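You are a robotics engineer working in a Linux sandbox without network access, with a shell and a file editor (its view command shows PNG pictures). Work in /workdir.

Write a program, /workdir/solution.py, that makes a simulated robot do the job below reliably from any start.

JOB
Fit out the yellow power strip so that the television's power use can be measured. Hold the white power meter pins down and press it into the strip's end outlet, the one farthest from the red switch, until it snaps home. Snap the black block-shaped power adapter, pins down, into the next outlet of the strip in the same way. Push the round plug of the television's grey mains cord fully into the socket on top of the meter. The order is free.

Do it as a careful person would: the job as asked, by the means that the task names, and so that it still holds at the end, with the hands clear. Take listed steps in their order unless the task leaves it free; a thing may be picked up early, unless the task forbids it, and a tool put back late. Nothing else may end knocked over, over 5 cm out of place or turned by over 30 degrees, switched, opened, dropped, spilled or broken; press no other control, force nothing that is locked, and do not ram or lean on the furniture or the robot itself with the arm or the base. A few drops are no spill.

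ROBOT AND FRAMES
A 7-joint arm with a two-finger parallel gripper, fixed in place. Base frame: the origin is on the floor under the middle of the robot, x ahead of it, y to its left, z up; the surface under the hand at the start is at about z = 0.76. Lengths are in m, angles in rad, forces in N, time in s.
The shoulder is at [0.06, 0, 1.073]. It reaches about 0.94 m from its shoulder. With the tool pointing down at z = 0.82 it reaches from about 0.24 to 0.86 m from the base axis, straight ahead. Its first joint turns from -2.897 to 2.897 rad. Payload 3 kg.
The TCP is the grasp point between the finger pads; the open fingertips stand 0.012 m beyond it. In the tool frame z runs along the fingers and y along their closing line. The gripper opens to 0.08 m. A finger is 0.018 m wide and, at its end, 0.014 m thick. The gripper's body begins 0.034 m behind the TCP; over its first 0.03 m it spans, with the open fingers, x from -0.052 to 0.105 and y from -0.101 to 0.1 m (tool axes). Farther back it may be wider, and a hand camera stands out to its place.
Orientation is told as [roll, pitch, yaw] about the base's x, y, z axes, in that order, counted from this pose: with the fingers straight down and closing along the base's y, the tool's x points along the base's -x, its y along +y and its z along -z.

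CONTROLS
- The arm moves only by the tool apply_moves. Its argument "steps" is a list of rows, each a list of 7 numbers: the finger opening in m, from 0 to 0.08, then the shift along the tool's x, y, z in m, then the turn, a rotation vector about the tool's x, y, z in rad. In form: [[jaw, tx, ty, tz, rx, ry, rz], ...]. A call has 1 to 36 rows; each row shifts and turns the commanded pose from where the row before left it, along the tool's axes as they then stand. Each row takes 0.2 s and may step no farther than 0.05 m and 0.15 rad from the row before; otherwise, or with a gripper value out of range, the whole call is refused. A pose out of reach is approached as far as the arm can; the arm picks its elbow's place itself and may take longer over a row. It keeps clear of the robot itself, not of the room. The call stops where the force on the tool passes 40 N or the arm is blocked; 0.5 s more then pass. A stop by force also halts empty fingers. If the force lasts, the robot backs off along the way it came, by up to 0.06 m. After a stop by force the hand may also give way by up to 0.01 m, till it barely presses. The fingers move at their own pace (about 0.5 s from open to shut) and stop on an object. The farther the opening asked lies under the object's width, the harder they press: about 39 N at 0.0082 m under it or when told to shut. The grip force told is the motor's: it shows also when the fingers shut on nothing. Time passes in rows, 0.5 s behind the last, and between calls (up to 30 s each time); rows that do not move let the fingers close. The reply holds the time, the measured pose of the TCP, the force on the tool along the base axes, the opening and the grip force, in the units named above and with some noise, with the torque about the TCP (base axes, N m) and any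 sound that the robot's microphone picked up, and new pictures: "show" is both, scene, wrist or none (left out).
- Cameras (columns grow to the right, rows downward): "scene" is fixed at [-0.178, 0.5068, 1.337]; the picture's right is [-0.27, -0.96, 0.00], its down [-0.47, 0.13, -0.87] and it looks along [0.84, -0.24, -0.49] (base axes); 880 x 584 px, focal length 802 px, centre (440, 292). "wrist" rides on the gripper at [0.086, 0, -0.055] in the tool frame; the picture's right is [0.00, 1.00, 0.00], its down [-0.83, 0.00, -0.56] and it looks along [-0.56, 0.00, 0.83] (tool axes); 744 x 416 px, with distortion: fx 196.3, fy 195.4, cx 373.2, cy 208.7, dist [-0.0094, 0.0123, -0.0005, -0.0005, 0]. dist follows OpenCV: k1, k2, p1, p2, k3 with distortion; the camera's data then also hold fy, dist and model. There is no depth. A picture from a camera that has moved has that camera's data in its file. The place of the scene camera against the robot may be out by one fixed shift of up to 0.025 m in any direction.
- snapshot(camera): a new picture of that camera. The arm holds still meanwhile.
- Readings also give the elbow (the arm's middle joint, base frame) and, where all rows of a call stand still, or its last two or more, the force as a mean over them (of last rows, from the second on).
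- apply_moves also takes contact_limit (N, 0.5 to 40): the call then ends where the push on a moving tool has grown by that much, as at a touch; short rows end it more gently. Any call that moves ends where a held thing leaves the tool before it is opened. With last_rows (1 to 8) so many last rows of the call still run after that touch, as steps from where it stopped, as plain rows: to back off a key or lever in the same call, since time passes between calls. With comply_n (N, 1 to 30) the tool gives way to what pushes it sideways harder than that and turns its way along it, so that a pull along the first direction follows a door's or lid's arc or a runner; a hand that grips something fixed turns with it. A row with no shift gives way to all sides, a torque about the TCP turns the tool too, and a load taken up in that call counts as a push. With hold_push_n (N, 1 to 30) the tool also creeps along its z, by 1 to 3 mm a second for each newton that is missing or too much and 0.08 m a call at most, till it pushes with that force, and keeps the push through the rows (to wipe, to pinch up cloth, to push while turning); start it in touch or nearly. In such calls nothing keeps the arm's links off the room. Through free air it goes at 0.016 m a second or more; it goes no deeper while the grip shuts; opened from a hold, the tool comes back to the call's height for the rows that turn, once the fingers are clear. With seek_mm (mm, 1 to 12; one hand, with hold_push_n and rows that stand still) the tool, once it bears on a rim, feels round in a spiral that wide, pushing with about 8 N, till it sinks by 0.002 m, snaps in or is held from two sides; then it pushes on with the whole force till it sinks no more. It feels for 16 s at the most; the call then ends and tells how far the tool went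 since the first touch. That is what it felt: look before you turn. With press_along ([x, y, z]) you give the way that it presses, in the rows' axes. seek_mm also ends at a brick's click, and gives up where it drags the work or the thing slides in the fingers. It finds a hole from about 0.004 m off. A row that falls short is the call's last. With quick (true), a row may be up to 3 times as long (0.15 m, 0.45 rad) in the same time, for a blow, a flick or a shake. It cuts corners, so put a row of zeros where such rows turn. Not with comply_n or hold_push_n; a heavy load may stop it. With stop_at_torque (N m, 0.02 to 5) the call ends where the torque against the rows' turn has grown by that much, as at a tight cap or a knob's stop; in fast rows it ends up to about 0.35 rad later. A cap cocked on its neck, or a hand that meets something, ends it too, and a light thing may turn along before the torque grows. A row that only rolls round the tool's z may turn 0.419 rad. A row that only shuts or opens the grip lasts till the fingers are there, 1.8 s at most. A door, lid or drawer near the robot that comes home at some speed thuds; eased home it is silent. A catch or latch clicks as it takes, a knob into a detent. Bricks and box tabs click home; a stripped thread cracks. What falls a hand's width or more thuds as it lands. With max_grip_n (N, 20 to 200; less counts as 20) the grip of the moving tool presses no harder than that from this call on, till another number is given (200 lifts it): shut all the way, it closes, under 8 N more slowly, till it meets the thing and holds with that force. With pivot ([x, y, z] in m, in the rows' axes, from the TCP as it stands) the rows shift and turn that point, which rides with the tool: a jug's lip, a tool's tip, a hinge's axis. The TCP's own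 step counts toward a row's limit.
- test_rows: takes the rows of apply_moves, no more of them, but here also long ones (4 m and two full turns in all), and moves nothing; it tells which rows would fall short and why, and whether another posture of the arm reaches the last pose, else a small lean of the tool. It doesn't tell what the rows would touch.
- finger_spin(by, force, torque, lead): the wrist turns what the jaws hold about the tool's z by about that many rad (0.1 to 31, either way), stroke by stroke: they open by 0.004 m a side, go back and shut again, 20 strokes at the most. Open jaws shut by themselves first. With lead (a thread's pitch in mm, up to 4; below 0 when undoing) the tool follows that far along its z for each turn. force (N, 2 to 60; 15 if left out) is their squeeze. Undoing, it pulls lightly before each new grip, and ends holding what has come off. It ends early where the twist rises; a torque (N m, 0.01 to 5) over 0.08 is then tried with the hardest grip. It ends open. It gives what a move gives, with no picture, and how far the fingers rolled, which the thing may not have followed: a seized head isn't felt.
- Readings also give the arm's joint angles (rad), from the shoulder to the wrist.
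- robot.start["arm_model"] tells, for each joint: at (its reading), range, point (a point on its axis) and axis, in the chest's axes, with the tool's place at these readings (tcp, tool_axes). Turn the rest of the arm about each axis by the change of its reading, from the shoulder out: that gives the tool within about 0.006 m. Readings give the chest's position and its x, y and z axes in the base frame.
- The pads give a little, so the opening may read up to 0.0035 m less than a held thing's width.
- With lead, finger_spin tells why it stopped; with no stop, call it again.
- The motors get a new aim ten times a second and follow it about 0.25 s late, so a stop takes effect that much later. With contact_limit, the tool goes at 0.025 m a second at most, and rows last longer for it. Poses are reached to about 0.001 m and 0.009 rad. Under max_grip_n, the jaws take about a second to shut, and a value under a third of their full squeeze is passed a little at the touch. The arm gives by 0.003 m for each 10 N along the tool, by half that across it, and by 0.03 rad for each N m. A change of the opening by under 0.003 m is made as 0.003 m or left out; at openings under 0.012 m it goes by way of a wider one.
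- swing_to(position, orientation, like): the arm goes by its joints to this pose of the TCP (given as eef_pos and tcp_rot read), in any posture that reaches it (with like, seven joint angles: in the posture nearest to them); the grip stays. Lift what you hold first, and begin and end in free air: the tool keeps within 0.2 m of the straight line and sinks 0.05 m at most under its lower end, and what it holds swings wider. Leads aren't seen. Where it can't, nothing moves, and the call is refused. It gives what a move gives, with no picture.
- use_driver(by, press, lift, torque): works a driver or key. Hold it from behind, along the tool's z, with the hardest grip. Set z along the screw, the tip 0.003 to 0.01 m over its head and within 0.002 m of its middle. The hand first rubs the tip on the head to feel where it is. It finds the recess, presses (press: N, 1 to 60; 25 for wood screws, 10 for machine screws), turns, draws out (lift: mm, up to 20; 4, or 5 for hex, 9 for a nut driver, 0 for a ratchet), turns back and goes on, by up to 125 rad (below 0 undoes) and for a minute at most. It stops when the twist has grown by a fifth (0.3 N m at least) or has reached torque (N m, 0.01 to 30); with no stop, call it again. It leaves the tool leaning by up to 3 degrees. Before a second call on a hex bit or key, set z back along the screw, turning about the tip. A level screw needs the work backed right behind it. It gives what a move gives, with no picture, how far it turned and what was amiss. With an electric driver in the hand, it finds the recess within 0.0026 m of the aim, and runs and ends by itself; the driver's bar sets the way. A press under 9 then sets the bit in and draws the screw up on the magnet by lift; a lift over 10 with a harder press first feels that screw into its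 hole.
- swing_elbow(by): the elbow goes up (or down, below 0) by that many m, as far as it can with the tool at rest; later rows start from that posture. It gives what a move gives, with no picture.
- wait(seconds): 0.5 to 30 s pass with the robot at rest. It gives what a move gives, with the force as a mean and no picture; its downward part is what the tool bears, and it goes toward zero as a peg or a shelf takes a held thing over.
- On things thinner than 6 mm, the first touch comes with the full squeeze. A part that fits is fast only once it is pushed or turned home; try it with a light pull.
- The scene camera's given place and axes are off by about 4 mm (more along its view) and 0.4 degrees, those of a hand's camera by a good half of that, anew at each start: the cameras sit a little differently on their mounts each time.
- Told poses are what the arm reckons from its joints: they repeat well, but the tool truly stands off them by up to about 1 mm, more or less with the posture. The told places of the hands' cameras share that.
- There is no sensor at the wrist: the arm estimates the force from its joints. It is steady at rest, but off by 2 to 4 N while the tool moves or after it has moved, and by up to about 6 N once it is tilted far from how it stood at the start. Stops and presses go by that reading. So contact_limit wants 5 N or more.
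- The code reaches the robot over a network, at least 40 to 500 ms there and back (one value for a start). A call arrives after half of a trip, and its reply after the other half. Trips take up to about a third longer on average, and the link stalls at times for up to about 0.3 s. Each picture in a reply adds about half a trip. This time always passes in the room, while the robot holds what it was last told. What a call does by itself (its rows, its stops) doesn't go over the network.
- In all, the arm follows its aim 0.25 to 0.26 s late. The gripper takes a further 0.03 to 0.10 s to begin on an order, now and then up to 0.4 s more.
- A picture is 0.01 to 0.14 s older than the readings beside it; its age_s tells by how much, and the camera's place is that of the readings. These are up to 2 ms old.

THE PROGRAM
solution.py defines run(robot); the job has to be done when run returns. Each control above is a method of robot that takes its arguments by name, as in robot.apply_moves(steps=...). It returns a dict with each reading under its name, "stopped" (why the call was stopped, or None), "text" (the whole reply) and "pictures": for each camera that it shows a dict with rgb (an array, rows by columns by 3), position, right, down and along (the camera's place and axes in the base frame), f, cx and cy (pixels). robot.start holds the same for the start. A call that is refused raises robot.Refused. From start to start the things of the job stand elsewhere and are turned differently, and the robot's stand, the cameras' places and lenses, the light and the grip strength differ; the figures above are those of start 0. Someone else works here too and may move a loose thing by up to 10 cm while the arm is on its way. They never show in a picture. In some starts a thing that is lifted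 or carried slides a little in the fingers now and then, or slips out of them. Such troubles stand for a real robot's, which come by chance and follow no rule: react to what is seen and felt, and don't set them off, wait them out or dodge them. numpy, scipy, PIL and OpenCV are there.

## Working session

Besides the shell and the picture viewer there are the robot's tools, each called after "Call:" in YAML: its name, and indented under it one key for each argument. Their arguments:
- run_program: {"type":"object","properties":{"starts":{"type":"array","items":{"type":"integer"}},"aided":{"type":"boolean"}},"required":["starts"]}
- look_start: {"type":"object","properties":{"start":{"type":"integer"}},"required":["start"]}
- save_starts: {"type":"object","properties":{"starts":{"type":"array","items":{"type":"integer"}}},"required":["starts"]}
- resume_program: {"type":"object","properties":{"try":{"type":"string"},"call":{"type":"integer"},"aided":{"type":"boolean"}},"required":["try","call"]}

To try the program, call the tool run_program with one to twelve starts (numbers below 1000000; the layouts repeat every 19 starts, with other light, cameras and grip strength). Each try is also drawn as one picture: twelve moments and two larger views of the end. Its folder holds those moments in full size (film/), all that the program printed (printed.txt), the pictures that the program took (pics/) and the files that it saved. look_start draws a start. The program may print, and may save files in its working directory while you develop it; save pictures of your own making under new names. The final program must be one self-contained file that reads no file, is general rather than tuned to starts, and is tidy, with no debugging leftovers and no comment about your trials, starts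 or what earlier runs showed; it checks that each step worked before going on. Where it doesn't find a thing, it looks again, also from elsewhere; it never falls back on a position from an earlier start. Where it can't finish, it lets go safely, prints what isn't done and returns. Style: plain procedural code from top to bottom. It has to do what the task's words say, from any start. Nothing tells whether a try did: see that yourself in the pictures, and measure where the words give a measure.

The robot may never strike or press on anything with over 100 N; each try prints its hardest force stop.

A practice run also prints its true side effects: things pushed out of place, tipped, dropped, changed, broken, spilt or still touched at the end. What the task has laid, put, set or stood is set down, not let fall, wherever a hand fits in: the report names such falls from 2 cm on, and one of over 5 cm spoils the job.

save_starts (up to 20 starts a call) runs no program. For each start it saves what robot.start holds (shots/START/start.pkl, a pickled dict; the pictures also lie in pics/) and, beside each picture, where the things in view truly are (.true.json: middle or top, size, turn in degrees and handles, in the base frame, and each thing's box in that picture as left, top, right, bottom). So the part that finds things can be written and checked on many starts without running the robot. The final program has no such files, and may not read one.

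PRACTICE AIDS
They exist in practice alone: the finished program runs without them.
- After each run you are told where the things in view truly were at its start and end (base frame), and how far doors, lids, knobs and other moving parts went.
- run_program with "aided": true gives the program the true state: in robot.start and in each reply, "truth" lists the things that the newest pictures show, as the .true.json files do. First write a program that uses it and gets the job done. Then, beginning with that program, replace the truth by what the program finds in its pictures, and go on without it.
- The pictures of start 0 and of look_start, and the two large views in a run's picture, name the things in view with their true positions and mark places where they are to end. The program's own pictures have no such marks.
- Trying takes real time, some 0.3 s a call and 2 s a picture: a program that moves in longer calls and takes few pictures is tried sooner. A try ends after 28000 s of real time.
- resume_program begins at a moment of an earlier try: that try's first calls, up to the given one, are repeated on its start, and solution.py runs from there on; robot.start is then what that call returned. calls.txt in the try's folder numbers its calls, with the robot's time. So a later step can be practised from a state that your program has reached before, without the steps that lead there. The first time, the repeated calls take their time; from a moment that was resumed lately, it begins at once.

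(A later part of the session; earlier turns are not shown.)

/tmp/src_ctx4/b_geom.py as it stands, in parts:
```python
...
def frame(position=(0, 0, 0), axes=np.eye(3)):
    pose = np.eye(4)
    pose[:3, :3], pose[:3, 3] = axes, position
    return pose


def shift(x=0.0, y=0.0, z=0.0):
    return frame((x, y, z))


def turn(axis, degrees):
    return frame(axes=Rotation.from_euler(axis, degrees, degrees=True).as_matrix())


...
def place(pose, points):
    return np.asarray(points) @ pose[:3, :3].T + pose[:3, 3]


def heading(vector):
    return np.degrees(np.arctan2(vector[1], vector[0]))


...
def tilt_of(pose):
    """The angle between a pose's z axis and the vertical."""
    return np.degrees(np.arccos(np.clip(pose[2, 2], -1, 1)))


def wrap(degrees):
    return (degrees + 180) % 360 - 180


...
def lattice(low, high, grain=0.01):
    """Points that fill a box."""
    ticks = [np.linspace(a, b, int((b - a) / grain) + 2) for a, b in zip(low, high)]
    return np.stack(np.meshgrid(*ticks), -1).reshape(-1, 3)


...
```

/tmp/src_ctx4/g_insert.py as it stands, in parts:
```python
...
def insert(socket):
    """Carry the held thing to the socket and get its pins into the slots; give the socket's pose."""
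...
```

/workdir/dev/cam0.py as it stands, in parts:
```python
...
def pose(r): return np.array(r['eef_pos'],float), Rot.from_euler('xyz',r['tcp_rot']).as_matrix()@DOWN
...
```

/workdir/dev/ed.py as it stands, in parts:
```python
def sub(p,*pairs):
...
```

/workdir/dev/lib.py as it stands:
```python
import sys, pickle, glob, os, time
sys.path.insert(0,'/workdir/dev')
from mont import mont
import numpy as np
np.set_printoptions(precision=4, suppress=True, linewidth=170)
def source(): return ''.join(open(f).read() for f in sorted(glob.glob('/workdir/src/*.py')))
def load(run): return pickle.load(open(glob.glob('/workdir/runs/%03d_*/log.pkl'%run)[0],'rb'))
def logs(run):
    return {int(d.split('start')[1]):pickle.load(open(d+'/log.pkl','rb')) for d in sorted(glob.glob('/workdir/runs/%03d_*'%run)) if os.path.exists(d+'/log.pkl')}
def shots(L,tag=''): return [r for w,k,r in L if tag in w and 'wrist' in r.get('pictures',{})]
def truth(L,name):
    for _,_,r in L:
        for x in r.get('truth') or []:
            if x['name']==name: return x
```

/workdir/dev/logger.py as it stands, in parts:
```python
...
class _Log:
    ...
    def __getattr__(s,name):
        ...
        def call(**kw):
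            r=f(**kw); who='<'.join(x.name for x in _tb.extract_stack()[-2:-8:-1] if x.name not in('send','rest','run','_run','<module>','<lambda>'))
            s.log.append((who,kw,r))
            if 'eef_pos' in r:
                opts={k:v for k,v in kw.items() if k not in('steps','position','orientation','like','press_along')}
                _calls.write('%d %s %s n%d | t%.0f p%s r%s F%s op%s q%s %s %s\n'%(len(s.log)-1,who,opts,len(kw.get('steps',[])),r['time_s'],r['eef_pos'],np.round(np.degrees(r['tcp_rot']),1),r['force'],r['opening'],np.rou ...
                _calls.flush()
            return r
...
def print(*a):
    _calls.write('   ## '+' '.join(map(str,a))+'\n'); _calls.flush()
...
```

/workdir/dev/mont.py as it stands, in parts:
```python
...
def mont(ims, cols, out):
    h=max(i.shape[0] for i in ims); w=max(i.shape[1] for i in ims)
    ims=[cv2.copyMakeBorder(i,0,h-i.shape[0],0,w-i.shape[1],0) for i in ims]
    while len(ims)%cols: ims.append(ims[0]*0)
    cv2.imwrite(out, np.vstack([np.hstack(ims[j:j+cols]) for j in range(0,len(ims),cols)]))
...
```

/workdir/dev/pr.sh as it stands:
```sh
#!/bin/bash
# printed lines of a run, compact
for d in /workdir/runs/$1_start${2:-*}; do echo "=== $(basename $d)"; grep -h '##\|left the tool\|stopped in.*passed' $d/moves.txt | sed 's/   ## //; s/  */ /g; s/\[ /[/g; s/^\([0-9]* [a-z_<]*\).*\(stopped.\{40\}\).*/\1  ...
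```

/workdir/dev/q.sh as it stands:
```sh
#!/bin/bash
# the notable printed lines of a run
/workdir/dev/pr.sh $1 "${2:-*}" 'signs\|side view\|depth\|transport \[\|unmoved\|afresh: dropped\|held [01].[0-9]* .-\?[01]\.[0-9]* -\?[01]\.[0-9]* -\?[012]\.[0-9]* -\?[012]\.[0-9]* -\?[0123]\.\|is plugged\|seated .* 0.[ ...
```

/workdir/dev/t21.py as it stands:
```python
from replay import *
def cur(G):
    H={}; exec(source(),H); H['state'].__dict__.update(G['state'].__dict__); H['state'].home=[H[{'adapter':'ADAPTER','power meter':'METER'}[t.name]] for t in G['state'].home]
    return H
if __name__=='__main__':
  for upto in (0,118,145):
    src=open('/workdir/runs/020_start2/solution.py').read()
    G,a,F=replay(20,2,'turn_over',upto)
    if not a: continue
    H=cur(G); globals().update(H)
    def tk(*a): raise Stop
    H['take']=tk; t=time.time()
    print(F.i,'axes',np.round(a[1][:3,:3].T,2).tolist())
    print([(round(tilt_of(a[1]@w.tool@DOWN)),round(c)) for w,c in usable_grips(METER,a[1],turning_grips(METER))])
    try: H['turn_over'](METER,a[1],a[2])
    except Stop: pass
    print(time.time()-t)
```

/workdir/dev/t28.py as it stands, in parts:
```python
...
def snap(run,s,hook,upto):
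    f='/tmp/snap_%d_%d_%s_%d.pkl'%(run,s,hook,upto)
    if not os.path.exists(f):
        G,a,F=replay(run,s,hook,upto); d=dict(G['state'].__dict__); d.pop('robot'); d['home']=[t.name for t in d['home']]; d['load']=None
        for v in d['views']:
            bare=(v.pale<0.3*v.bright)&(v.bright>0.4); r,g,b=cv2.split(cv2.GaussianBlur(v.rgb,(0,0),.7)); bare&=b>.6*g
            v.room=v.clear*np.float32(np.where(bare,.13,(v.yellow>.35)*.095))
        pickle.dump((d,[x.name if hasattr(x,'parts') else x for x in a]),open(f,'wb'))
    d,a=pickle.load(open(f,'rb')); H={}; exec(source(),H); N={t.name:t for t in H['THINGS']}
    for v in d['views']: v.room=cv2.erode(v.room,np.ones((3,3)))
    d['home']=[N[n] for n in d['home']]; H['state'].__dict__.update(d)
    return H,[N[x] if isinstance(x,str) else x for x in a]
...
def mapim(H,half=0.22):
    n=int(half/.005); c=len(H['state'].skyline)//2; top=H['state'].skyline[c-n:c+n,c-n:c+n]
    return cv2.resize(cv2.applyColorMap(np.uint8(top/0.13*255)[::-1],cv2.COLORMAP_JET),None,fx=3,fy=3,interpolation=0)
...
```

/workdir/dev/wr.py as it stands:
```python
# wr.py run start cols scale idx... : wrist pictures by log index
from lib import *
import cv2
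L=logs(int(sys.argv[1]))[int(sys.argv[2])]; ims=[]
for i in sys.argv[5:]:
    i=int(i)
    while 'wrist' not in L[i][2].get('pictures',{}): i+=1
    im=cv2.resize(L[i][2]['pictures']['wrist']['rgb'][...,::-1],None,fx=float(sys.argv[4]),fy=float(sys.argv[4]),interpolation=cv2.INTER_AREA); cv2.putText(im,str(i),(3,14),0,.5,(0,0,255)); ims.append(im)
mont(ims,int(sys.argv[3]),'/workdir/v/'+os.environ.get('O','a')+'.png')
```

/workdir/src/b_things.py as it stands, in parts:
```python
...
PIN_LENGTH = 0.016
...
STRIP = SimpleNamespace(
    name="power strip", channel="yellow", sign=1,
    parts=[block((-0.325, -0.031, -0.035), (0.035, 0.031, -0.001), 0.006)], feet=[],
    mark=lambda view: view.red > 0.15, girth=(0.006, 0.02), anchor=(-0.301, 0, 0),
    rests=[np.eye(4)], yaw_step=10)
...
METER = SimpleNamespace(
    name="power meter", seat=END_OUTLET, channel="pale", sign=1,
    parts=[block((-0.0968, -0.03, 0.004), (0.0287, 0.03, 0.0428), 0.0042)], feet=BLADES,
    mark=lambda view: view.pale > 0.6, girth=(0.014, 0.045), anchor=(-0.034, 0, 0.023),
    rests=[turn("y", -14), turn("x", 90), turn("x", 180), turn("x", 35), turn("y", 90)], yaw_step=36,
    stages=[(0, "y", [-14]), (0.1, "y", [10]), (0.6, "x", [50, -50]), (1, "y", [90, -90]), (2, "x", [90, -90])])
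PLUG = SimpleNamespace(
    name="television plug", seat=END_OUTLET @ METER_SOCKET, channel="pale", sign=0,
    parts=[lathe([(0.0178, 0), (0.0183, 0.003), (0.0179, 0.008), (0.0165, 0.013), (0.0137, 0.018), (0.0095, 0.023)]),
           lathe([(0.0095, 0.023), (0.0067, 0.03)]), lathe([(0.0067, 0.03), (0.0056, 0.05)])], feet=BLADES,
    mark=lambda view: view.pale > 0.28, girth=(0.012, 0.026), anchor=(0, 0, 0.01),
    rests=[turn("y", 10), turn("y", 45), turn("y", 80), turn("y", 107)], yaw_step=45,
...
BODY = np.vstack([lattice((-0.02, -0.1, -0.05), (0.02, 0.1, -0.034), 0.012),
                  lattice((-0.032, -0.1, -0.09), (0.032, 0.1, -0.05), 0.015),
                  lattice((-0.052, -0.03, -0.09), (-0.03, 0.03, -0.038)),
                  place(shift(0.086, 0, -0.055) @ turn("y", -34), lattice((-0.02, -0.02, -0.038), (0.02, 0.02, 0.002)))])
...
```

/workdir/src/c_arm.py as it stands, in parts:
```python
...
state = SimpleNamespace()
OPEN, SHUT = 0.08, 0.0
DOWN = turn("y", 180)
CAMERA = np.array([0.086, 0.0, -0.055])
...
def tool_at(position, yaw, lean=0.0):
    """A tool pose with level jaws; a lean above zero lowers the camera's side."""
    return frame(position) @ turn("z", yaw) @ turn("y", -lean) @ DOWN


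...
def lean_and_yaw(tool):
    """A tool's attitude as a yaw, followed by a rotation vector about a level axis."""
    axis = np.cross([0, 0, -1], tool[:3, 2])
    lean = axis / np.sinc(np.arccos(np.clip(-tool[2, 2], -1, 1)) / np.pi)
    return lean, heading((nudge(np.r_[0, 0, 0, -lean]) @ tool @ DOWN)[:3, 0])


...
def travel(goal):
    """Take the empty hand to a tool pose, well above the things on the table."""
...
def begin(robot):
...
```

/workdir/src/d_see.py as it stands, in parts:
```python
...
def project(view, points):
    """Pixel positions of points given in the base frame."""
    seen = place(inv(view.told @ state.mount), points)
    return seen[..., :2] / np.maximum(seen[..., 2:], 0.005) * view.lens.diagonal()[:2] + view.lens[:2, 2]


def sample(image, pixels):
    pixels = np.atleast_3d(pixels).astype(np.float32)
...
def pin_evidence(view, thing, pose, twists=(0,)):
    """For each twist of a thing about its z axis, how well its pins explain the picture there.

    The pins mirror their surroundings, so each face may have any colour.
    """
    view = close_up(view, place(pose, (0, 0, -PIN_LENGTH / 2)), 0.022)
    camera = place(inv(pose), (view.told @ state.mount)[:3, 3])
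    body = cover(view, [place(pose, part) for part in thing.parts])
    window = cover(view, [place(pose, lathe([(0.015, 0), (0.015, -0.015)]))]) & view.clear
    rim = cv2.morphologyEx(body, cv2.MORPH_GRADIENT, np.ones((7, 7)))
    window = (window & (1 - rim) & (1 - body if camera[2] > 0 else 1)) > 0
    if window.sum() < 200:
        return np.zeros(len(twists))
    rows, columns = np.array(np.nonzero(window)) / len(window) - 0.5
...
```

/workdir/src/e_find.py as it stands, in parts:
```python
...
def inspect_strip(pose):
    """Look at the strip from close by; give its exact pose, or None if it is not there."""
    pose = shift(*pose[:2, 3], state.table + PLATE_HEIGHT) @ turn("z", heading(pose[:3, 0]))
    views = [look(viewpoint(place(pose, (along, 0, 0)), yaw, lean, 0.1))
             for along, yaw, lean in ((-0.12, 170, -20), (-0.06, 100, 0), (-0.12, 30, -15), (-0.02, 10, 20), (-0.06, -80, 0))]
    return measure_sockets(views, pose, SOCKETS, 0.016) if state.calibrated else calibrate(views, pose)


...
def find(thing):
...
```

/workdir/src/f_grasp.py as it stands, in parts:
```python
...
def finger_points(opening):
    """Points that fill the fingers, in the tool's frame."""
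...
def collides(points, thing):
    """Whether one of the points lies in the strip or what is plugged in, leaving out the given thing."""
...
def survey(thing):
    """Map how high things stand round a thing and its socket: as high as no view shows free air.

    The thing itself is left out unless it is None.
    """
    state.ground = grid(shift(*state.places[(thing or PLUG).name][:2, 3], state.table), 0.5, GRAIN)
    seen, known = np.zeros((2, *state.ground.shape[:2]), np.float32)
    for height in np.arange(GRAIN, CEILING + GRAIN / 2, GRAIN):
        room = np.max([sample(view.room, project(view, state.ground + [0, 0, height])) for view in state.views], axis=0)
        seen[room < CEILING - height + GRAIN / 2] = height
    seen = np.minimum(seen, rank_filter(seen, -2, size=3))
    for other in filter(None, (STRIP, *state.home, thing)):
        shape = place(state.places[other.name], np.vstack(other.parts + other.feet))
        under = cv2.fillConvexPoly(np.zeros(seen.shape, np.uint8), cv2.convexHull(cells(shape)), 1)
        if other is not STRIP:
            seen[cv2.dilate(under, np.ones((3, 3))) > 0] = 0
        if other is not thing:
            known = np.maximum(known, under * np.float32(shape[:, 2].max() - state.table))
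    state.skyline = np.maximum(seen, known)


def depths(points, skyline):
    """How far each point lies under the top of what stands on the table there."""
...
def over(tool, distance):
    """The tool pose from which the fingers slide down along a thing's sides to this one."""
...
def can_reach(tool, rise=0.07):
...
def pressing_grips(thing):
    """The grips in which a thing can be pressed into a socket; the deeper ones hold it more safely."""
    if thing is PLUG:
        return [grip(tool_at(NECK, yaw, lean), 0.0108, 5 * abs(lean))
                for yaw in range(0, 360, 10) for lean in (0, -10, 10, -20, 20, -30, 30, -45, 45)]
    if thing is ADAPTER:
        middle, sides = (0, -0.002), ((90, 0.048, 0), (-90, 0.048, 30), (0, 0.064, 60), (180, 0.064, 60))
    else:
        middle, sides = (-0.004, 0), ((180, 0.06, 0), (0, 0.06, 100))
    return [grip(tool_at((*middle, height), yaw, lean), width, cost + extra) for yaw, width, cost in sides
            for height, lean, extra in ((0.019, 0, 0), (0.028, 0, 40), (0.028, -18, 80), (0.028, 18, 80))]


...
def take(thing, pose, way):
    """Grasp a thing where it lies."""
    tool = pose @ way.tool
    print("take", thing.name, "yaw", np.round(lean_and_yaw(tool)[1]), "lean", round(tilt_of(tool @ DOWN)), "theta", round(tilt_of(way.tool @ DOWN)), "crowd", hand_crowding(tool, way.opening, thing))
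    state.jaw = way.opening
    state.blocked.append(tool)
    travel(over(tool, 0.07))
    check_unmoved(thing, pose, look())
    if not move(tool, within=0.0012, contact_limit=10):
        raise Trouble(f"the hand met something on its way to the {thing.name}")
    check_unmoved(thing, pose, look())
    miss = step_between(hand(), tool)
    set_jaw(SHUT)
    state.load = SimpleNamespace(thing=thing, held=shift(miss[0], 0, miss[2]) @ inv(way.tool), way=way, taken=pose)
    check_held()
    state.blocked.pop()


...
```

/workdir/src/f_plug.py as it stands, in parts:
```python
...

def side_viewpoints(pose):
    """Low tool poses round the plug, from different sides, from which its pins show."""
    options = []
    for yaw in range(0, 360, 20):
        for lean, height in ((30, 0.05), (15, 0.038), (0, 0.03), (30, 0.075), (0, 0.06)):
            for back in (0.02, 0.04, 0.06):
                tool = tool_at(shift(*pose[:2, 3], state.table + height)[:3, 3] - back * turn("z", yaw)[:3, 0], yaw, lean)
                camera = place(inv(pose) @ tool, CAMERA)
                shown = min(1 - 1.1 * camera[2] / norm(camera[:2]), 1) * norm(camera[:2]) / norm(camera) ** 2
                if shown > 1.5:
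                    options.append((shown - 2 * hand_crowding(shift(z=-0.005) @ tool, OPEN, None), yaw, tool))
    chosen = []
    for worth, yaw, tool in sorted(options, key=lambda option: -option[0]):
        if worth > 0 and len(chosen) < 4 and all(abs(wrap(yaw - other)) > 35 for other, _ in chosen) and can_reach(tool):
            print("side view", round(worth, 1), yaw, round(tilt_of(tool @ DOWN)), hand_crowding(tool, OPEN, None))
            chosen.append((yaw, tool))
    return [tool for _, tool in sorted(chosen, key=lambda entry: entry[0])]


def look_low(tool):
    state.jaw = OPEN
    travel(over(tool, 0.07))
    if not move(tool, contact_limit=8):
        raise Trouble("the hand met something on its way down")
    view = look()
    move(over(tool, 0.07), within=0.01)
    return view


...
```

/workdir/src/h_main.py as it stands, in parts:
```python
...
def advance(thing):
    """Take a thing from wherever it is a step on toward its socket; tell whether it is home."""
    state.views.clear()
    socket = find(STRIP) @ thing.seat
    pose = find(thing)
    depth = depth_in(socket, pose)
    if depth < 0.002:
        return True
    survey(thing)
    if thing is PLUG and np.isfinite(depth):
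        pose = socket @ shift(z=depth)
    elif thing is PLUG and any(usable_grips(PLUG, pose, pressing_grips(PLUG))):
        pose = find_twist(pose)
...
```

Call:
run_program:
  starts: [10,16,9,6]
  aided: true

```text
start 10: the program ran to its end; ended at 6480 s after 2629 calls; force stops 1, the hardest at 40 N; side effects: none; picture: runs/026_start10/film.png
truly, at the start (base frame, m): second board outlet middle [0.458, 0.535, 0.794], turned -33.0 degrees; right board outlet middle [0.565, 0.465, 0.794], turned -33.0 degrees; television plug middle [0.474, 0.344, 0.793], turned -153.0 degrees; meter outlet middle [0.396, 0.302, 0.82], turned -50.0 degrees; power adapter middle [0.344, 0.471, 0.791], turned -45.0 degrees; meter mode key middle [0.369, 0.364, 0.804], slid to -0.0 (shut 0.0, open 0.001); dust brush middle [-0.071, 0.707, 0.778], turned -31.0 degrees; meter reset key middle [0.384, 0.346, 0.81], slid to -0.0 (shut 0.0, open 0.001); power board switch middle [0.312, 0.628, 0.796], turned to 12.0 degrees (shut -12.0, open 12.0); power meter middle [0.378, 0.323, 0.782], turned -50.0 degrees
truly, at the end (base frame, m): television plug middle [0.572, 0.492, 0.85], turned 26.0 degrees; meter outlet middle [0.566, 0.46, 0.838], turned -33.0 degrees; phono plug middle [0.205, 0.832, 0.765], turned 127.0 degrees; dust brush middle [-0.071, 0.707, 0.778], turned -31.0 degrees; power board switch middle [0.312, 0.627, 0.796], turned to 12.0 degrees (shut -12.0, open 12.0); short white lead middle [0.381, 0.853, 0.806]; coiled av lead middle [0.409, 0.773, 0.806], turned -53.0 degrees; game cartridge middle [0.225, 1.013, 0.769], turned -49.0 degrees; power board cord middle [-0.057, 0.993, 0.767]; disc player middle [0.41, 0.856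, 0.779], turned -52.0 degrees; coiled component lead middle [0.443, 0.889, 0.825], turned -59.0 degrees; coiled lead middle [0.467, 0.87, 0.808], turned -37.0 degrees; white lead middle [0.466, 0.905, 0.804]; white lead middle [0.471, 0.913, 0.806]; game cartridge middle [0.117, 1.137, 0.769], turned -43.0 degrees
truly, parts that move: meter mode key slides from 0 (shut) to 1 (open) mm: -0 at the start, -0 to -0 on the way, -0 at the end; meter reset key slides from 0 (shut) to 1 (open) mm: -0 at the start, -0 to -0 on the way, -0 at the end; power board switch turns from -12 (shut) to 12 (open) degrees: 12 at the start, 12 to 12 on the way, 12 at the end; universal remote mute key slides from 0 (shut) to 1 (open) mm: -0 at the start, -0 to -0 on the way, -0 at the end; console power switch slides from 0 (shut) to 12 (open) mm: 12 at the start, 12 to 12 on the way, 12 at the end; console reset button slides from 0 (shut) to 3 (open) mm: -0 at the start, -0 to -0 on the way, -0 at the end; universal remote louder key slides from 0 (shut) to 1 (open) mm: -0 at the start, -0 to -0 on the way, -0 at the end; television remote power key slides from 0 (shut) to 1 (open) mm: -0 at the start, -0 to -0 on the way, -0 at the end

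start 16: the program ran to its end; ended at 1779 s after 997 calls; force stops 11, the hardest at 53 N; side effects: none; picture: runs/026_start16/film.png
truly, at the start (base frame, m): second board outlet middle [0.493, 0.499, 0.794], turned -33.0 degrees; right board outlet middle [0.6, 0.43, 0.794], turned -33.0 degrees; television plug middle [0.508, 0.326, 0.793], turned -162.0 degrees; meter outlet middle [0.435, 0.272, 0.82], turned -49.0 degrees; power adapter middle [0.379, 0.436, 0.791], turned -45.0 degrees; meter mode key middle [0.407, 0.334, 0.804], slid to -0.0 (shut 0.0, open 0.001); power board switch middle [0.347, 0.593, 0.796], turned to 12.0 degrees (shut -12.0, open 12.0); meter reset key middle [0.423, 0.316, 0.81], slid to -0.0 (shut 0.0, open 0.001); power meter middle [0.417, 0.293, 0.782], turned -49.0 degrees
truly, at the end (base frame, m): television plug middle [0.602, 0.426, 0.863], turned -33.0 degrees; meter outlet middle [0.602, 0.425, 0.838], turned -33.0 degrees; meter reset key middle [0.577, 0.465, 0.84], slid to -0.0 (shut 0.0, open 0.001); meter mode key middle [0.557, 0.478, 0.84], slid to -0.0 (shut 0.0, open 0.001); power meter middle [0.572, 0.445, 0.809], turned -33.0 degrees; power adapter middle [0.491, 0.494, 0.811], turned -33.0 degrees; power board middle [0.479, 0.506, 0.777], turned -33.0 degrees; gamepad plug middle [0.756, 0.451, 0.791], turned -91.0 degrees; gamepad cord middle [0.772, 0.524, 0.767]; console power switch middle [0.862, 0.364, 0.832], slid to 0.012 (shut 0.0, open 0.012); console reset button middle [0.862, 0.332, 0.831], slid to -0.0 (shut 0.0, open 0.003); power board switch middle [0.349, 0.592, 0.796], turned to 12.0 degrees (shut -12.0, open 12.0); phono plug middle [0.718, 0.665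, 0.765], turned -37.0 degrees; adapter cord middle [0.785, 0.631, 0.771]; game cartridge middle [0.901, 0.403, 0.828], turned -91.0 degrees; phono plug middle [0.731, 0.679, 0.765], turned -27.0 degrees
truly, parts that move: meter mode key slides from 0 (shut) to 1 (open) mm: -0 at the start, -0 to -0 on the way, -0 at the end; power board switch turns from -12 (shut) to 12 (open) degrees: 12 at the start, 12 to 12 on the way, 12 at the end; meter reset key slides from 0 (shut) to 1 (open) mm: -0 at the start, -0 to -0 on the way, -0 at the end; console power switch slides from 0 (shut) to 12 (open) mm: 12 at the start, 12 to 12 on the way, 12 at the end; console reset button slides from 0 (shut) to 3 (open) mm: -0 at the start, -0 to -0 on the way, -0 at the end

start 9: the program ran to its end; ended at 479 s after 278 calls; force stops 0; side effects: none; picture: runs/026_start9/film.png
truly, at the start (base frame, m): second board outlet middle [0.528, 0.535, 0.794], turned -33.0 degrees; right board outlet middle [0.636, 0.465, 0.794], turned -33.0 degrees; television plug middle [0.664, 0.383, 0.793], turned -105.0 degrees; meter outlet middle [0.462, 0.301, 0.82], turned -52.0 degrees; light pen plug middle [0.767, 0.132, 0.767], turned 45.0 degrees
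truly, at the end (base frame, m): television plug middle [0.641, 0.46, 0.858], turned -34.0 degrees; meter outlet middle [0.639, 0.459, 0.838], turned -34.0 degrees; meter reset key middle [0.614, 0.499, 0.84], slid to -0.0 (shut 0.0, open 0.001); meter mode key middle [0.595, 0.512, 0.84], slid to -0.0 (shut 0.0, open 0.001); power meter middle [0.609, 0.479, 0.809], turned -34.0 degrees; power adapter middle [0.528, 0.528, 0.811], turned -33.0 degrees; gamepad plug middle [0.791, 0.486, 0.791], turned -91.0 degrees; power board middle [0.516, 0.54, 0.777], turned -33.0 degrees; gamepad cord middle [0.808, 0.559, 0.767]; console power switch middle [0.898, 0.399, 0.832], slid to 0.012 (shut 0.0, open 0.012); game cartridge middle [0.936, 0.438, 0.828], turned -91.0 degrees; phono plug middle [0.754, 0.7, 0.765], turned -37.0 degrees; sixteen-bit game console middle [0.926, 0.438, 0.794], turned -91.0 degrees; adapter cord middle [0.821, 0.666, 0.771]; power board switch middle [0.385, 0.625, 0.796], turned to 12.0 degrees (shut -12.0, open 12.0); phono plug middle [0.767, 0.714, 0.765], turned -27.0 degrees
truly, parts that move: meter reset key slides from 0 (shut) to 1 (open) mm: -0 at the start, -0 to -0 on the way, -0 at the end; meter mode key slides from 0 (shut) to 1 (open) mm: -0 at the start, -0 to -0 on the way, -0 at the end; console reset button slides from 0 (shut) to 3 (open) mm: -0 at the start, -0 to -0 on the way, -0 at the end; console power switch slides from 0 (shut) to 12 (open) mm: 12 at the start, 12 to 12 on the way, 12 at the end; power board switch turns from -12 (shut) to 12 (open) degrees: 12 at the start, 12 to 12 on the way, 12 at the end; universal remote mute key slides from 0 (shut) to 1 (open) mm: -0 at the start, -0 to -0 on the way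, -0 at the end

start 6: the program ran to its end; ended at 513 s after 311 calls; force stops 0; side effects: none; picture: runs/026_start6/film.png
truly, at the start (base frame, m): second board outlet middle [0.457, 0.535, 0.794], turned -33.0 degrees; right board outlet middle [0.565, 0.465, 0.794], turned -33.0 degrees; television plug middle [0.54, 0.331, 0.783], turned 62.0 degrees; meter outlet middle [0.391, 0.301, 0.82], turned -52.0 degrees; power adapter middle [0.343, 0.471, 0.791], turned -45.0 degrees; meter mode key middle [0.366, 0.365, 0.804], slid to -0.0 (shut 0.0, open 0.001); meter reset key middle [0.381, 0.346, 0.81], slid to -0.0 (shut 0.0, open 0.001); power board switch middle [0.312, 0.628, 0.796], turned to 12.0 degrees (shut -12.0, open 12.0); power meter middle [0.374, 0.323, 0.782], turned -52.0 degrees; power board middle [0.443, 0.544, 0.777], turned -33.0 degrees; coiled av lead middle [0.409, 0.773, 0.806], turned -53.0 degrees
truly, at the end (base frame, m): television plug middle [0.569, 0.466, 0.857], turned -32.0 degrees; meter outlet middle [0.568, 0.465, 0.838], turned -32.0 degrees; meter reset key middle [0.543, 0.504, 0.84], slid to -0.0 (shut 0.0, open 0.001); meter mode key middle [0.522, 0.517, 0.84], slid to -0.0 (shut 0.0, open 0.001); power meter middle [0.538, 0.484, 0.809], turned -32.0 degrees; power adapter middle [0.456, 0.532, 0.811], turned -33.0 degrees; gamepad plug middle [0.72, 0.486, 0.791], turned -91.0 degrees; power board middle [0.444, 0.545, 0.777], turned -33.0 degrees; gamepad cord middle [0.737, 0.56, 0.767]; game cartridge middle [0.865, 0.439, 0.828], turned -91.0 degrees; phono plug middle [0.683, 0.701, 0.765], turned -37.0 degrees; adapter cord middle [0.749, 0.667, 0.771]; sixteen-bit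 game console middle [0.855, 0.439, 0.794], turned -91.0 degrees; phono plug middle [0.696, 0.715, 0.765], turned -27.0 degrees; power board switch middle [0.312, 0.628, 0.796], turned to 12.0 degrees (shut -12.0, open 12.0); phono plug middle [0.814, 0.277, 0.765], turned 164.0 degrees
truly, parts that move: meter mode key slides from 0 (shut) to 1 (open) mm: -0 at the start, -0 to -0 on the way, -0 at the end; meter reset key slides from 0 (shut) to 1 (open) mm: -0 at the start, -0 to -0 on the way, -0 at the end; power board switch turns from -12 (shut) to 12 (open) degrees: 12 at the start, 12 to 12 on the way, 12 at the end; console power switch slides from 0 (shut) to 12 (open) mm: 12 at the start, 12 to 12 on the way, 12 at the end; console reset button slides from 0 (shut) to 3 (open) mm: -0 at the start, -0 to -0 on the way, -0 at the end
```

```bash
cd /workdir; dev/q.sh 026 16 | sed -n '2,62p' | cut -c1-120
```

```text
inspect adapter 0.85 [0.38 0.437 0.799] 1 -0.0
inspect power meter 0.94 [0.416 0.295 0.793] 165 -0.002
turn over -32 15 -> 14 [0.357 0.355 0.761] lean 14
take power meter yaw 131.0 lean 15 theta 0 crowd 0
inspect power meter 0.98 [0.357 0.356 0.793] 165 -0.002
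take power meter yaw 131.0 lean 15 theta 0 crowd 70
inspect power meter 0.93 [0.57 0.443 0.819] 1 0.02
inspect television plug 0.91 [0.507 0.324 0.786] 1 0.0
twist 0.83 0.72 0.49 yaw -155
 truth plug: dyaw 5 tilt 0/1 d [1. 1. 0.]
take television plug yaw 85.0 lean 1 theta 0 crowd 0
Starting afresh: the hand met something on its way to the television plug.
inspect television plug 0.91 [0.507 0.324 0.787] 1 0.0
twist 0.9 0.0 0.0 yaw -49
 truth plug: dyaw 111 tilt 0/1 d [-0. 1. 1.]
take television plug yaw 121.0 lean 1 theta 0 crowd 18
Starting afresh: the hand met something on its way to the television plug.
inspect television plug 0.92 [0.507 0.324 0.787] 1 0.0
twist 0.92 0.0 0.0 yaw 130
 truth plug: dyaw -70 tilt 0/1 d [0. 0. 1.]
take television plug yaw 10.0 lean 1 theta 0 crowd 13
seek [-0.2 0.3 16.6 0.5 -0.1 0.1] 
seek [0.9 0.5 16.5 0.3 -0. -0.1] 
seek [0.3 -0. 16.5 0.6 -0.1 0.3] 
seek [1. -1. 16.6 0.2 -0.1 0.5] 
seek [-0.4 1.3 16.7 0.2 -0.2 1. ] 
seek [0.2 -0.8 16.9 -0. -0.1 0. ] 
seek [0.3 -0.1 16.9 0.5 0.3 0.1] 
Starting afresh: the pins of the television plug do not find the slots.
inspect television plug 0.83 [0.506 0.325 0.786] 1 -0.0
twist 0.84 0.0 0.0 yaw 85
 truth plug: dyaw -137 tilt 0/1 d [0. 1. 0.]
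take television plug yaw 105.0 lean 1 theta 0 crowd 12
Starting afresh: the hand met something on its way to the television plug.
inspect television plug 0.84 [0.506 0.325 0.787] 1 0.0
twist 0.83 0.0 0.0 yaw 84
 truth plug: dyaw -138 tilt 0/1 d [0. 1. 1.]
take television plug yaw 34.0 lean 10 theta 10 crowd 0
seek [0.8 -1.5 17.1 0.2 -0.2 -0.4] 
seek [1.3 -0.6 17.1 0.4 0.1 0.6] 
seek [0.4 -0.3 17. 0.3 -0.2 -0.2] 
seek [0.4 -0.1 16.9 0.2 -0.2 0.4] 
seek [1.2 -1.4 17.1 -0.2 -0.1 -0.2] 
seek [0.8 0.5 17.5 0.1 0.1 0.2] 
seek [1.2 -0.3 16.8 0. 0.2 0.6] 
Starting afresh: the pins of the television plug do not find the slots.
inspect television plug 0.86 [0.481 0.316 0.781] 57 -0.001
twist 0.77 6.42 4.69 yaw -116
 truth plug: dyaw 7 tilt 55/56 d [1. 1. -0.]
take television plug yaw -126.0 lean 33 theta 30 crowd 46
held 0.79 [-0.1 0. 0. -0.4 -5. 0.8]
 truth plug: dyaw 1 tilt 11/13 d [-2. 0. 1.]
held 0.75 [0. 0. 0. 0.8 5. -0.2]
 truth plug: dyaw 2 tilt 8/7 d [-0. 1. 0.]
press 32 7.6 [-2.9, 1.7, 6.6]
press 35 7.4 [-4.2, -1.6, 6.6]
771 lower<press_home<advance<plug_in stopped in row 12: the force on the tool passed
press 38 7.2 [-3.2, 0.2, 3.8]
seated television plug 0.52
803 move<travel<look<inspect_strip<inspect_strip stopped in row 1: the force on the tool passed 
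Starting afresh: the hand was stopped on its way.
```

```bash
cd /workdir; dev/q.sh 026 10 | sed -n '2,60p' | cut -c1-120
```

```text
inspect adapter 0.86 [0.343 0.471 0.799] 0 -0.0
inspect power meter 0.96 [0.376 0.325 0.793] 165 -0.002
turn over 37 15 -> 14 [0.296 0.42 0.761] lean 36
take power meter yaw 130.0 lean 37 theta 23 crowd 2
inspect power meter 0.96 [0.297 0.42 0.792] 14 -0.002
take power meter yaw 131.0 lean 14 theta 0 crowd 28
inspect television plug 0.93 [0.473 0.345 0.786] 0 -0.0
twist 0.89 0.56 0.44 yaw 90
 truth plug: dyaw -118 tilt 0/1 d [-1. 0. 0.]
take television plug yaw 90.0 lean 1 theta 0 crowd 0
Starting afresh: the hand met something on its way to the television plug.
inspect television plug 0.92 [0.473 0.345 0.786] 1 -0.0
twist 0.91 0.0 0.0 yaw -89
 truth plug: dyaw 64 tilt 0/0 d [-1. 0. -0.]
take television plug yaw 21.0 lean 10 theta 10 crowd 16
held 0.51 [-1.1 0. -7.4 0.5 8.1 -0. ]
 truth plug: dyaw 65 tilt 1/8 d [-0. 3. -7.]
press 32 9.4 [-3.2, -0.9, 5.2]
press 35 7.9 [-1.5, -1.3, 5.3]
311 lower<press_home<advance<plug_in stopped in row 12: the force on the tool passed
press 38 5.2 [-1.5, -1.4, 6.9]
seated television plug 0.21
inspect television plug 0.6 [0.579 0.462 0.861] 58 0.079
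inspect television plug 0.4 [0.693 0.137 0.77 ] 39 -0.017
inspect television plug 0.37 [0.914 0.143 0.794] 60 0.013
inspect television plug 0.52 [0.695 0.135 0.77 ] 25 -0.017
inspect television plug 0.52 [0.792 0.316 0.87 ] 68 0.089
inspect television plug 0.45 [0.91 0.145 0.776] 21 -0.013
inspect television plug 0.39 [0.906 0.148 0.785] 6 -0.002
inspect television plug 0.48 [0.695 0.135 0.77 ] 28 -0.017
inspect television plug 0.4 [0.933 0.133 0.78 ] 137 -0.014
inspect television plug 0.29 [0.232 0.22 0.816] 71 0.035
inspect television plug 0.35 [-0.112 0.724 0.788] 51 0.006
Starting afresh: the television plug was not found.
inspect television plug 0.6 [0.579 0.462 0.861] 59 0.079
Starting afresh: the hand met something on its way down.
inspect television plug 0.51 [0.728 0.488 0.798] 155 -0.002
inspect television plug 0.45 [0.723 0.488 0.79 ] 111 0.009
inspect television plug 0.53 [0.783 0.253 0.882] 114 0.1
inspect television plug 0.38 [0.796 0.265 0.768] 48 -0.018
inspect television plug 0.65 [0.211 0.941 0.884] 71 0.103
inspect television plug 0.4 [0.23 0.959 0.785] 71 0.004
inspect television plug 0.47 [0.695 0.135 0.77 ] 28 -0.017
inspect television plug 0.38 [0.921 0.14 0.781] 133 -0.011
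inspect television plug 0.55 [0.852 0.17 0.818] 37 0.031
inspect television plug 0.4 [0.773 0.28 0.886] 88 0.107
inspect television plug 0.51 [0.843 0.166 0.824] 38 0.038
inspect television plug 0.37 [0.802 0.334 0.852] 53 0.069
inspect television plug 0.38 [0.921 0.141 0.782] 134 -0.011
inspect television plug 0.42 [0.437 0.566 0.863] 36 0.076
inspect television plug 0.4 [-0.228 0.873 0.783] 105 0.005
Starting afresh: the television plug was not found.
inspect television plug 0.5 [0.724 0.487 0.807] 30 0.02
inspect television plug 0.45 [0.722 0.488 0.791] 108 0.013
inspect television plug 0.64 [0.228 0.951 0.863] 31 0.075
inspect television plug 0.38 [0.266 0.987 0.78 ] 115 -0.003
inspect television plug 0.57 [0.844 0.317 0.857] 81 0.077
inspect television plug 0.41 [0.905 0.157 0.791] 29 0.003
inspect television plug 0.47 [0.695 0.135 0.77 ] 25 -0.017
```

```bash
cd /workdir/dev; grep -n 'met something on its way to the tel' -B3 ../runs/026_start16/moves.txt | cut -c1-140 | head -5; python3 - <<'E'
s=open('t28.py').read()
s=s.replace("        for v in d['views']:\n            bare","        for v in d['views'] if run<26 else []:\n            bare").replace("    for v in d['views']: v.room=cv2.erode","    for v in d['views'] if run<26 else []: v.room=cv2.erode")
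open('t28.py','w').write(s)
E
grep -n 'take power\|twist 0' -A1 ../runs/026_start16/moves.txt | cut -c1-40 | head -9; cat > t29.py <<'E'
from t28 import *
ims=[]
def dots(H,im,pts,c,half):
    for p in pts:
        q=(p[:2]-c[:2])/.005*3; cv2.circle(im,(int(half/.005*3+q[0]),int(half/.005*3-q[1])),0,(255,255,255))
for s in (16,10):
    H,(thing,pose,way)=snap(26,s,'take',125); globals().update(H); survey(thing); im=mapim(H,.16); dots(H,im,place(pose@way.tool,BODY),pose[:3,3],.16); ims.append(im)
    H,(thing,pose,way)=snap(26,s,'take',200); globals().update(H); print(thing.name,len(state.views)); survey(None); ims.append(mapim(H,.16)); survey(thing); im=mapim(H,.16); dots(H,im,place(pose@way.tool,BODY),pose[:3,3],.16); ims.append(im)
    ims.append(cv2.resize(state.views[-2].rgb[50:350,222:522,::-1].clip(0,255).astype(np.uint8),(192,192)))
    ims.append(cv2.resize(np.uint8(state.views[-2].room[50:350,222:522,None]*[1900]*np.ones(3)),(192,192)))
mont([cv2.resize(i,None,fx=1.35,fy=1.35,interpolation=0) for i in ims],5,'/workdir/v/a.png')
E
python3 t29.py
```

```text
358-286 look<take<advance<plug_in {'show': 'wrist'} n1 | t478 p[0.5075, 0.3241, 0.8883] r[ 0.2 -0.6 84.5] F[-2.9, -1.7, -2.1] op0.0354 q[ 0.
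359-   ## unmoved 0.93 [-0.  0.  0.  1. -0.  2.]
360-287 move<take<advance<plug_in {'contact_limit': 10} n2 | t481 p[0.5062, 0.3245, 0.8604] r[ 0.3 -0.5 84.6] F[-1.9, -1.3, 6.1] op0.0355 q[
361:   ## Starting afresh: the hand met something on its way to the television plug.
--
146:   ## take power meter yaw 131.0 lea
147-118 move<travel<take<turn_over<advan
--
199:   ## take power meter yaw 131.0 lea
200-163 move<travel<take<advance<plug_in
--
352:   ## twist 0.83 0.72 0.49 yaw -155
353-   ##   truth plug: dyaw 5 tilt 0/1 
--
television plug 9
television plug 9
```

View /workdir/v/a.png

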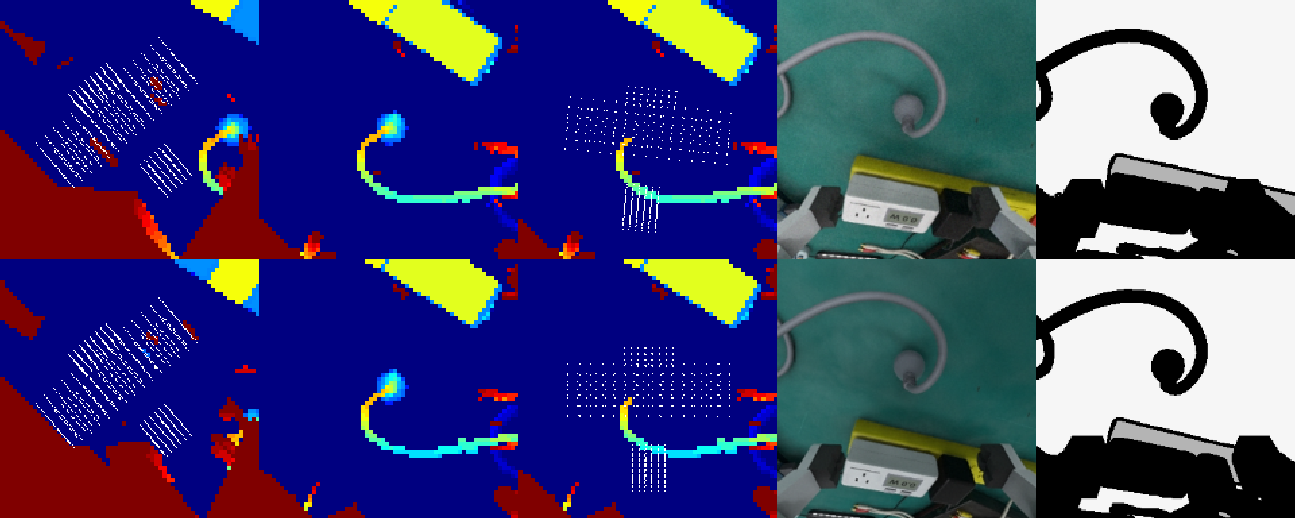

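```bash
cd /workdir; sed -n '/^75[5-9] /,/^806 /p' runs/026_start16/moves.txt | grep -v 'look<\|truth\|^[0-9]* travel' | sed 's/<advance<plug_in//; s/q\[.*\] //' | cut -c1-170 | head -44; dev/q.sh 026 16 | tail -12 | cut -c1-110; cd dev; python3 wr.py 26 16 3 0.55 757 776 779 782 800 806
```

```text
   ## held 0.68 [-0.  -0.1 -0.1 -0.1 -1.   0.2]
756 move<carry<insert {'contact_limit': 12} n3 | t1392 p[0.5986, 0.4236, 0.9093] r[  0.5 -30.6 -28.4] F[1.3, -0.3, -1.0] op0.0111  
757 move<carry<feel_in<insert<advance {'contact_limit': 12} n1 | t1392 p[0.5983, 0.4244, 0.9018] r[  0.8 -31.  -28.5] F[-0.3, 0.2, 0.3] op0.0111  
758 move<carry<feel_in<insert<advance {'contact_limit': 12} n1 | t1393 p[0.5978, 0.4237, 0.903] r[  1.2 -31.4 -28.2] F[0.2, 0.8, -0.5] op0.0111  
759 lower<feel_in<insert {'contact_limit': 6} n6 | t1395 p[0.5977, 0.4237, 0.8993] r[  1.2 -31.4 -28.2] F[0.8, 0.5, 1.8] op0.0111 stopped in row 4: the force on the tool 
   ## touch 16.7
760 feel_in<insert {'hold_push_n': 12, 'seek_mm': 4} n3 | t1403 p[0.5999, 0.4262, 0.8903] r[ -0.7 -31.7 -26.9] F[0.2, 0.8, 0.3] op0.0111 stopped in row 3: it sank and bea
   ## seek [ 0.8  2.   7.7 -1.2 -0.8  0.6]  it sank and bears again, or is held from t
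761 lower<press_home {'contact_limit': 32} n12 | t1406 p[0.5995, 0.4272, 0.8902] r[ -0.8 -32.  -26.8] F[-3.1, 1.9, 6.1] op0.0111 stopped in row 11: the force on the tool 
762 press_home {} n2 | t1407 p[0.5998, 0.4267, 0.8903] r[ -0.5 -31.5 -26.9] F[-2.9, 1.7, 6.6] op0.0111  
   ## press 32  7.6 [-2.9, 1.7, 6.6]
763 bear<press_home {} n1 | t1408 p[0.5998, 0.4268, 0.8903] r[ -0.5 -31.5 -26.9] F[-2.7, 1.8, 6.5] op0.0111  
764 bear<press_home {} n1 | t1409 p[0.5997, 0.4264, 0.8903] r[ -0.4 -31.6 -27. ] F[-1.7, 1.9, 2.2] op0.0111  
765 bear<press_home {} n1 | t1410 p[0.5998, 0.4264, 0.8903] r[ -0.5 -31.5 -27. ] F[-1.4, 2.3, 1.8] op0.0111  
766 lower<press_home {'contact_limit': 35} n12 | t1413 p[0.5994, 0.4272, 0.89] r[ -0.6 -31.9 -26.8] F[-4.0, -1.7, 6.6] op0.0111 stopped in row 12: the force on the tool c
767 press_home {} n2 | t1414 p[0.5994, 0.4273, 0.89] r[ -0.6 -31.9 -26.8] F[-4.2, -1.6, 6.6] op0.0111  
   ## press 35  7.4 [-4.2, -1.6, 6.6]
768 bear<press_home {} n1 | t1415 p[0.5995, 0.4273, 0.89] r[ -0.6 -31.9 -26.8] F[-3.9, -1.5, 6.4] op0.0111  
769 bear<press_home {} n1 | t1416 p[0.5995, 0.4273, 0.89] r[ -0.6 -31.9 -26.8] F[-3.2, -1.3, 3.9] op0.0111  
770 bear<press_home {} n1 | t1416 p[0.5996, 0.4273, 0.89] r[ -0.6 -31.9 -26.8] F[-3.0, -1.1, 3.9] op0.0111  
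771 lower<press_home {'contact_limit': 38} n12 | t1419 p[0.5999, 0.4283, 0.8898] r[ -0.7 -32.2 -26.9] F[-4.0, -0.7, 7.6] op0.0112 stopped in row 12: the force on the tool
772 press_home {} n2 | t1420 p[0.5996, 0.4281, 0.8898] r[ -0.5 -32.4 -27. ] F[-3.2, 0.2, 3.8] op0.0111  
   ## press 38  7.2 [-3.2, 0.2, 3.8]
773 bear<press_home {} n1 | t1421 p[0.5996, 0.4281, 0.8898] r[ -0.5 -32.4 -27. ] F[-2.8, 0.4, 4.0] op0.0111  
774 set_jaw<let_go {} n4 | t1423 p[0.5994, 0.4278, 0.8899] r[ -0.5 -32.4 -27. ] F[-1.2, 1.7, 0.3] op0.0351  
775 move<let_go {} n4 | t1425 p[0.5998, 0.4291, 0.958] r[ -0.5 -32.4 -27. ] F[-0.4, 0.4, 0.4] op0.0351  
   ## seated television plug 0.52
   ## depth [-0.5  3.   7.4 -1.8 -1.   1. ]
   ## Starting afresh: the hand was stopped on its way.
804 move<put_back<plug_in {} n4 | t1475 p[0.5874, 0.44, 0.9821] r[ -1.3 -22.1  47.2] F[0.8, 0.9, -0.8] op0.0351  
805 move<put_back<plug_in {} n1 | t1476 p[0.5871, 0.4401, 0.9898] r[ -1.9 -22.9  47.5] F[0.1, 1.1, -0.4] op0.0351  
Starting afresh: the hand was stopped on its way.
922 move<travel<look<inspect_strip<inspect_strip stopped in row 1: the force on the tool passed 
Starting afresh: the hand was stopped on its way.
940 move<travel<look<inspect_strip<inspect_strip stopped in row 1: the force on the tool passed 
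Starting afresh: the hand was stopped on its way.
959 move<travel<look<inspect_strip<inspect_strip stopped in row 1: the force on the tool passed 
Starting afresh: the hand was stopped on its way.
977 move<travel<look<inspect_strip<inspect_strip stopped in row 1: the force on the tool passed 
Starting afresh: the hand was stopped on its way.
995 move<travel<look<inspect_strip<inspect_strip stopped in row 1: the force on the tool passed 
Starting afresh: the hand was stopped on its way.
The television plug is NOT plugged in.
```

View /workdir/v/a.png

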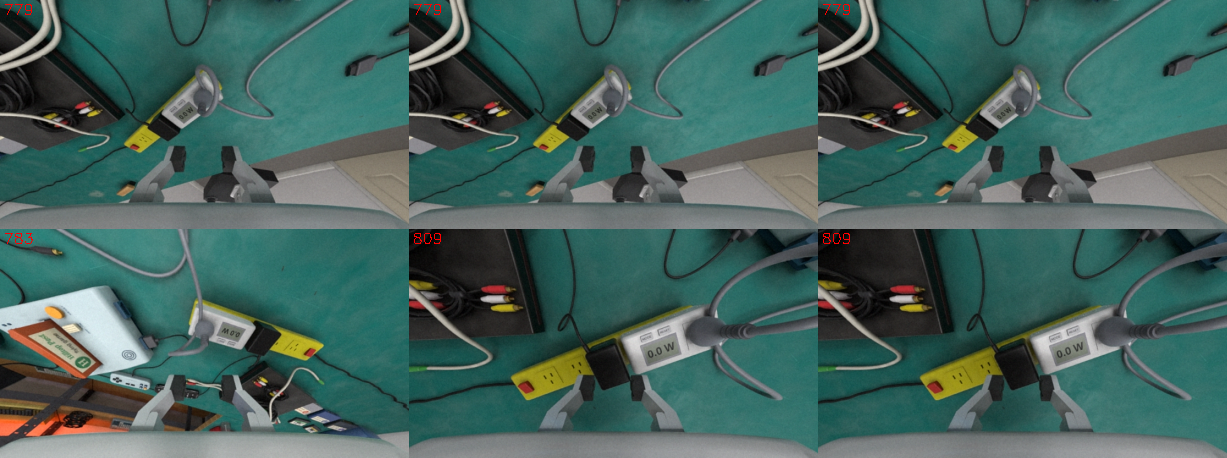

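```bash
cd /workdir; cat > /tmp/e.py <<'E'
import sys; sys.path.insert(0,'/workdir/dev')
from ed import sub
sub('f_grasp.py',('''        if other is not STRIP:
            seen[cv2.dilate(under, np.ones((3, 3))) > 0] = 0
        if other is not thing:
            known = np.maximum(known, under * np.float32(shape[:, 2].max() - state.table))
''','''        top = np.float32(shape[:, 2].max() - state.table)
        if other is not STRIP:
            cord = (other is PLUG) & (seen > top)
            seen[(cv2.dilate(under, np.ones((3, 3))) > 0) & ~cord] = 0
        if other is not thing:
            known = np.maximum(known, under * top)
'''))
sub('e_find.py',('yaw, lean, 0.1))','yaw, lean, 0.16 if METER in state.home else 0.1))'))
sub('f_plug.py',(('def side_viewpoints','def look_low'),'''def side_viewpoints(pose, count=5):
    """Tool poses on different sides of the plug, as low as there is room, from which its pins show large."""
    survey(None)
    skyline, whole = cv2.dilate(state.skyline, np.ones((5, 5))), np.vstack([BODY, finger_points(OPEN)])
    pins, view, options = place(pose, (0, 0, -PIN_LENGTH / 2)), state.views[-1], []
    for side, distance, lean, aside in product(range(0, 360, 15), (0.08, 0.11, 0.14, 0.18), (20, 45), (-45, 0, 45)):
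        tool = tool_at((0, 0, 0), side + 180 + aside, lean)
        tool = frame(pins + place(turn("z", side), (distance, 0, 0.35 * distance)) - place(tool, CAMERA)) @ tool
        tool = shift(z=max(depths(place(tool, whole), skyline).max() + 0.012, 0)) @ tool
        camera, seen = place(tool, CAMERA), place(view.tool @ inv(tool), lattice(pins - 0.02, pins + 0.02, 0.05))
        if sample(view.clear, project(view, seen)[None]).all() and not collides(np.linspace(camera, pins), PLUG):
            eye, depth = place(inv(pose), camera), place(inv(view.told), seen)[:, 2].mean()
            options.append((min(1 - 0.8 * eye[2] / norm(eye[:2]), 1) * norm(eye[:2]) / norm(eye) / depth, side, tool))
    chosen = []
    for shown, side, tool in sorted(options, key=lambda option: -option[0]):
        if shown > 1.5 and len(chosen) < count and all(abs(wrap(side - other)) > 35 for other, _ in chosen) and can_reach(tool):
            print("side view", round(shown, 1), side, round(tilt_of(tool @ DOWN)), np.round(place(tool, CAMERA) - pins, 2))
            chosen.append((side, tool))
    return [tool for _, tool in sorted(chosen, key=lambda entry: wrap(lean_and_yaw(entry[1])[1] - heading(pins) - 45))]


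'''),('    survey(None)\n    sides','    sides'),
 ('''    state.jaw = OPEN
    travel(over(tool, 0.07))''','''    travel(over(tool, 0.07))'''))
sub('h_main.py',('''    if thing is PLUG:
        state.headroom = 0.25
''',''),('    state.views.clear()\n','    state.views.clear()\n    state.jaw, state.headroom = OPEN, 0.25 if METER in state.home else 0.2\n'))
sub('d_see.py',('-PIN_LENGTH / 2)), 0.022)','-PIN_LENGTH / 2)), 0.026, 84)'))
E
python3 /tmp/e.py; python3 - <<'E'
p='/workdir/dev/logger.py'; s=open(p).read()
s=s.replace("            r=f(**kw);","            if len(s.log)>globals().get('_CAP',620): raise SystemError('dev cap')\n            r=f(**kw);")
open(p,'w').write(s)
E
cd dev; cat > t30.py <<'E'
from t28 import *
for run,s,u in ((26,16,200),(26,10,200),(26,9,0),(26,6,0)):
    H,(pose,)=snap(run,s,'find_twist',u); globals().update(H); t=time.time(); print(s); side_viewpoints(pose); print(time.time()-t)
E
python3 t30.py; cat > d8.py <<'E'

def run(robot):
    begin(robot); find(STRIP); state.headroom=0.25; pose=find(PLUG)
    for tool in side_viewpoints(pose,8): look_low(tool)
    _pickle.dump((pose,state.mount,state.table),open('plug.pkl','wb'))
E
```

```text
16
side view 3.7 120 45 [-0.09  0.16  0.1 ]
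side view 3.4 165 20 [-0.14  0.04  0.09]
side view 3.1 300 45 [ 0.09 -0.16  0.11]
side view 2.5 60 45 [0.07 0.12 0.1 ]
side view 2.0 210 20 [-0.1  -0.06  0.1 ]
0.44158172607421875
10
side view 3.7 120 45 [-0.09  0.16  0.1 ]
side view 3.4 165 20 [-0.14  0.04  0.09]
side view 3.1 300 45 [ 0.09 -0.16  0.11]
side view 2.5 60 45 [0.07 0.12 0.1 ]
side view 2.4 210 20 [-0.1  -0.06  0.1 ]
0.4243588447570801
9
side view 5.4 195 45 [-0.17 -0.05  0.06]
side view 3.6 240 45 [-0.09 -0.16  0.1 ]
side view 2.8 150 45 [-0.16  0.09  0.13]
0.4108564853668213
6
side view 11.8 225 45 [-0.08 -0.08  0.04]
side view 10.2 315 20 [ 0.06 -0.06  0.05]
side view 8.7 270 20 [ 0.   -0.08  0.12]
side view 7.6 0 20 [0.08 0.   0.15]
side view 6.0 45 20 [0.06 0.06 0.13]
0.40161991119384766
```

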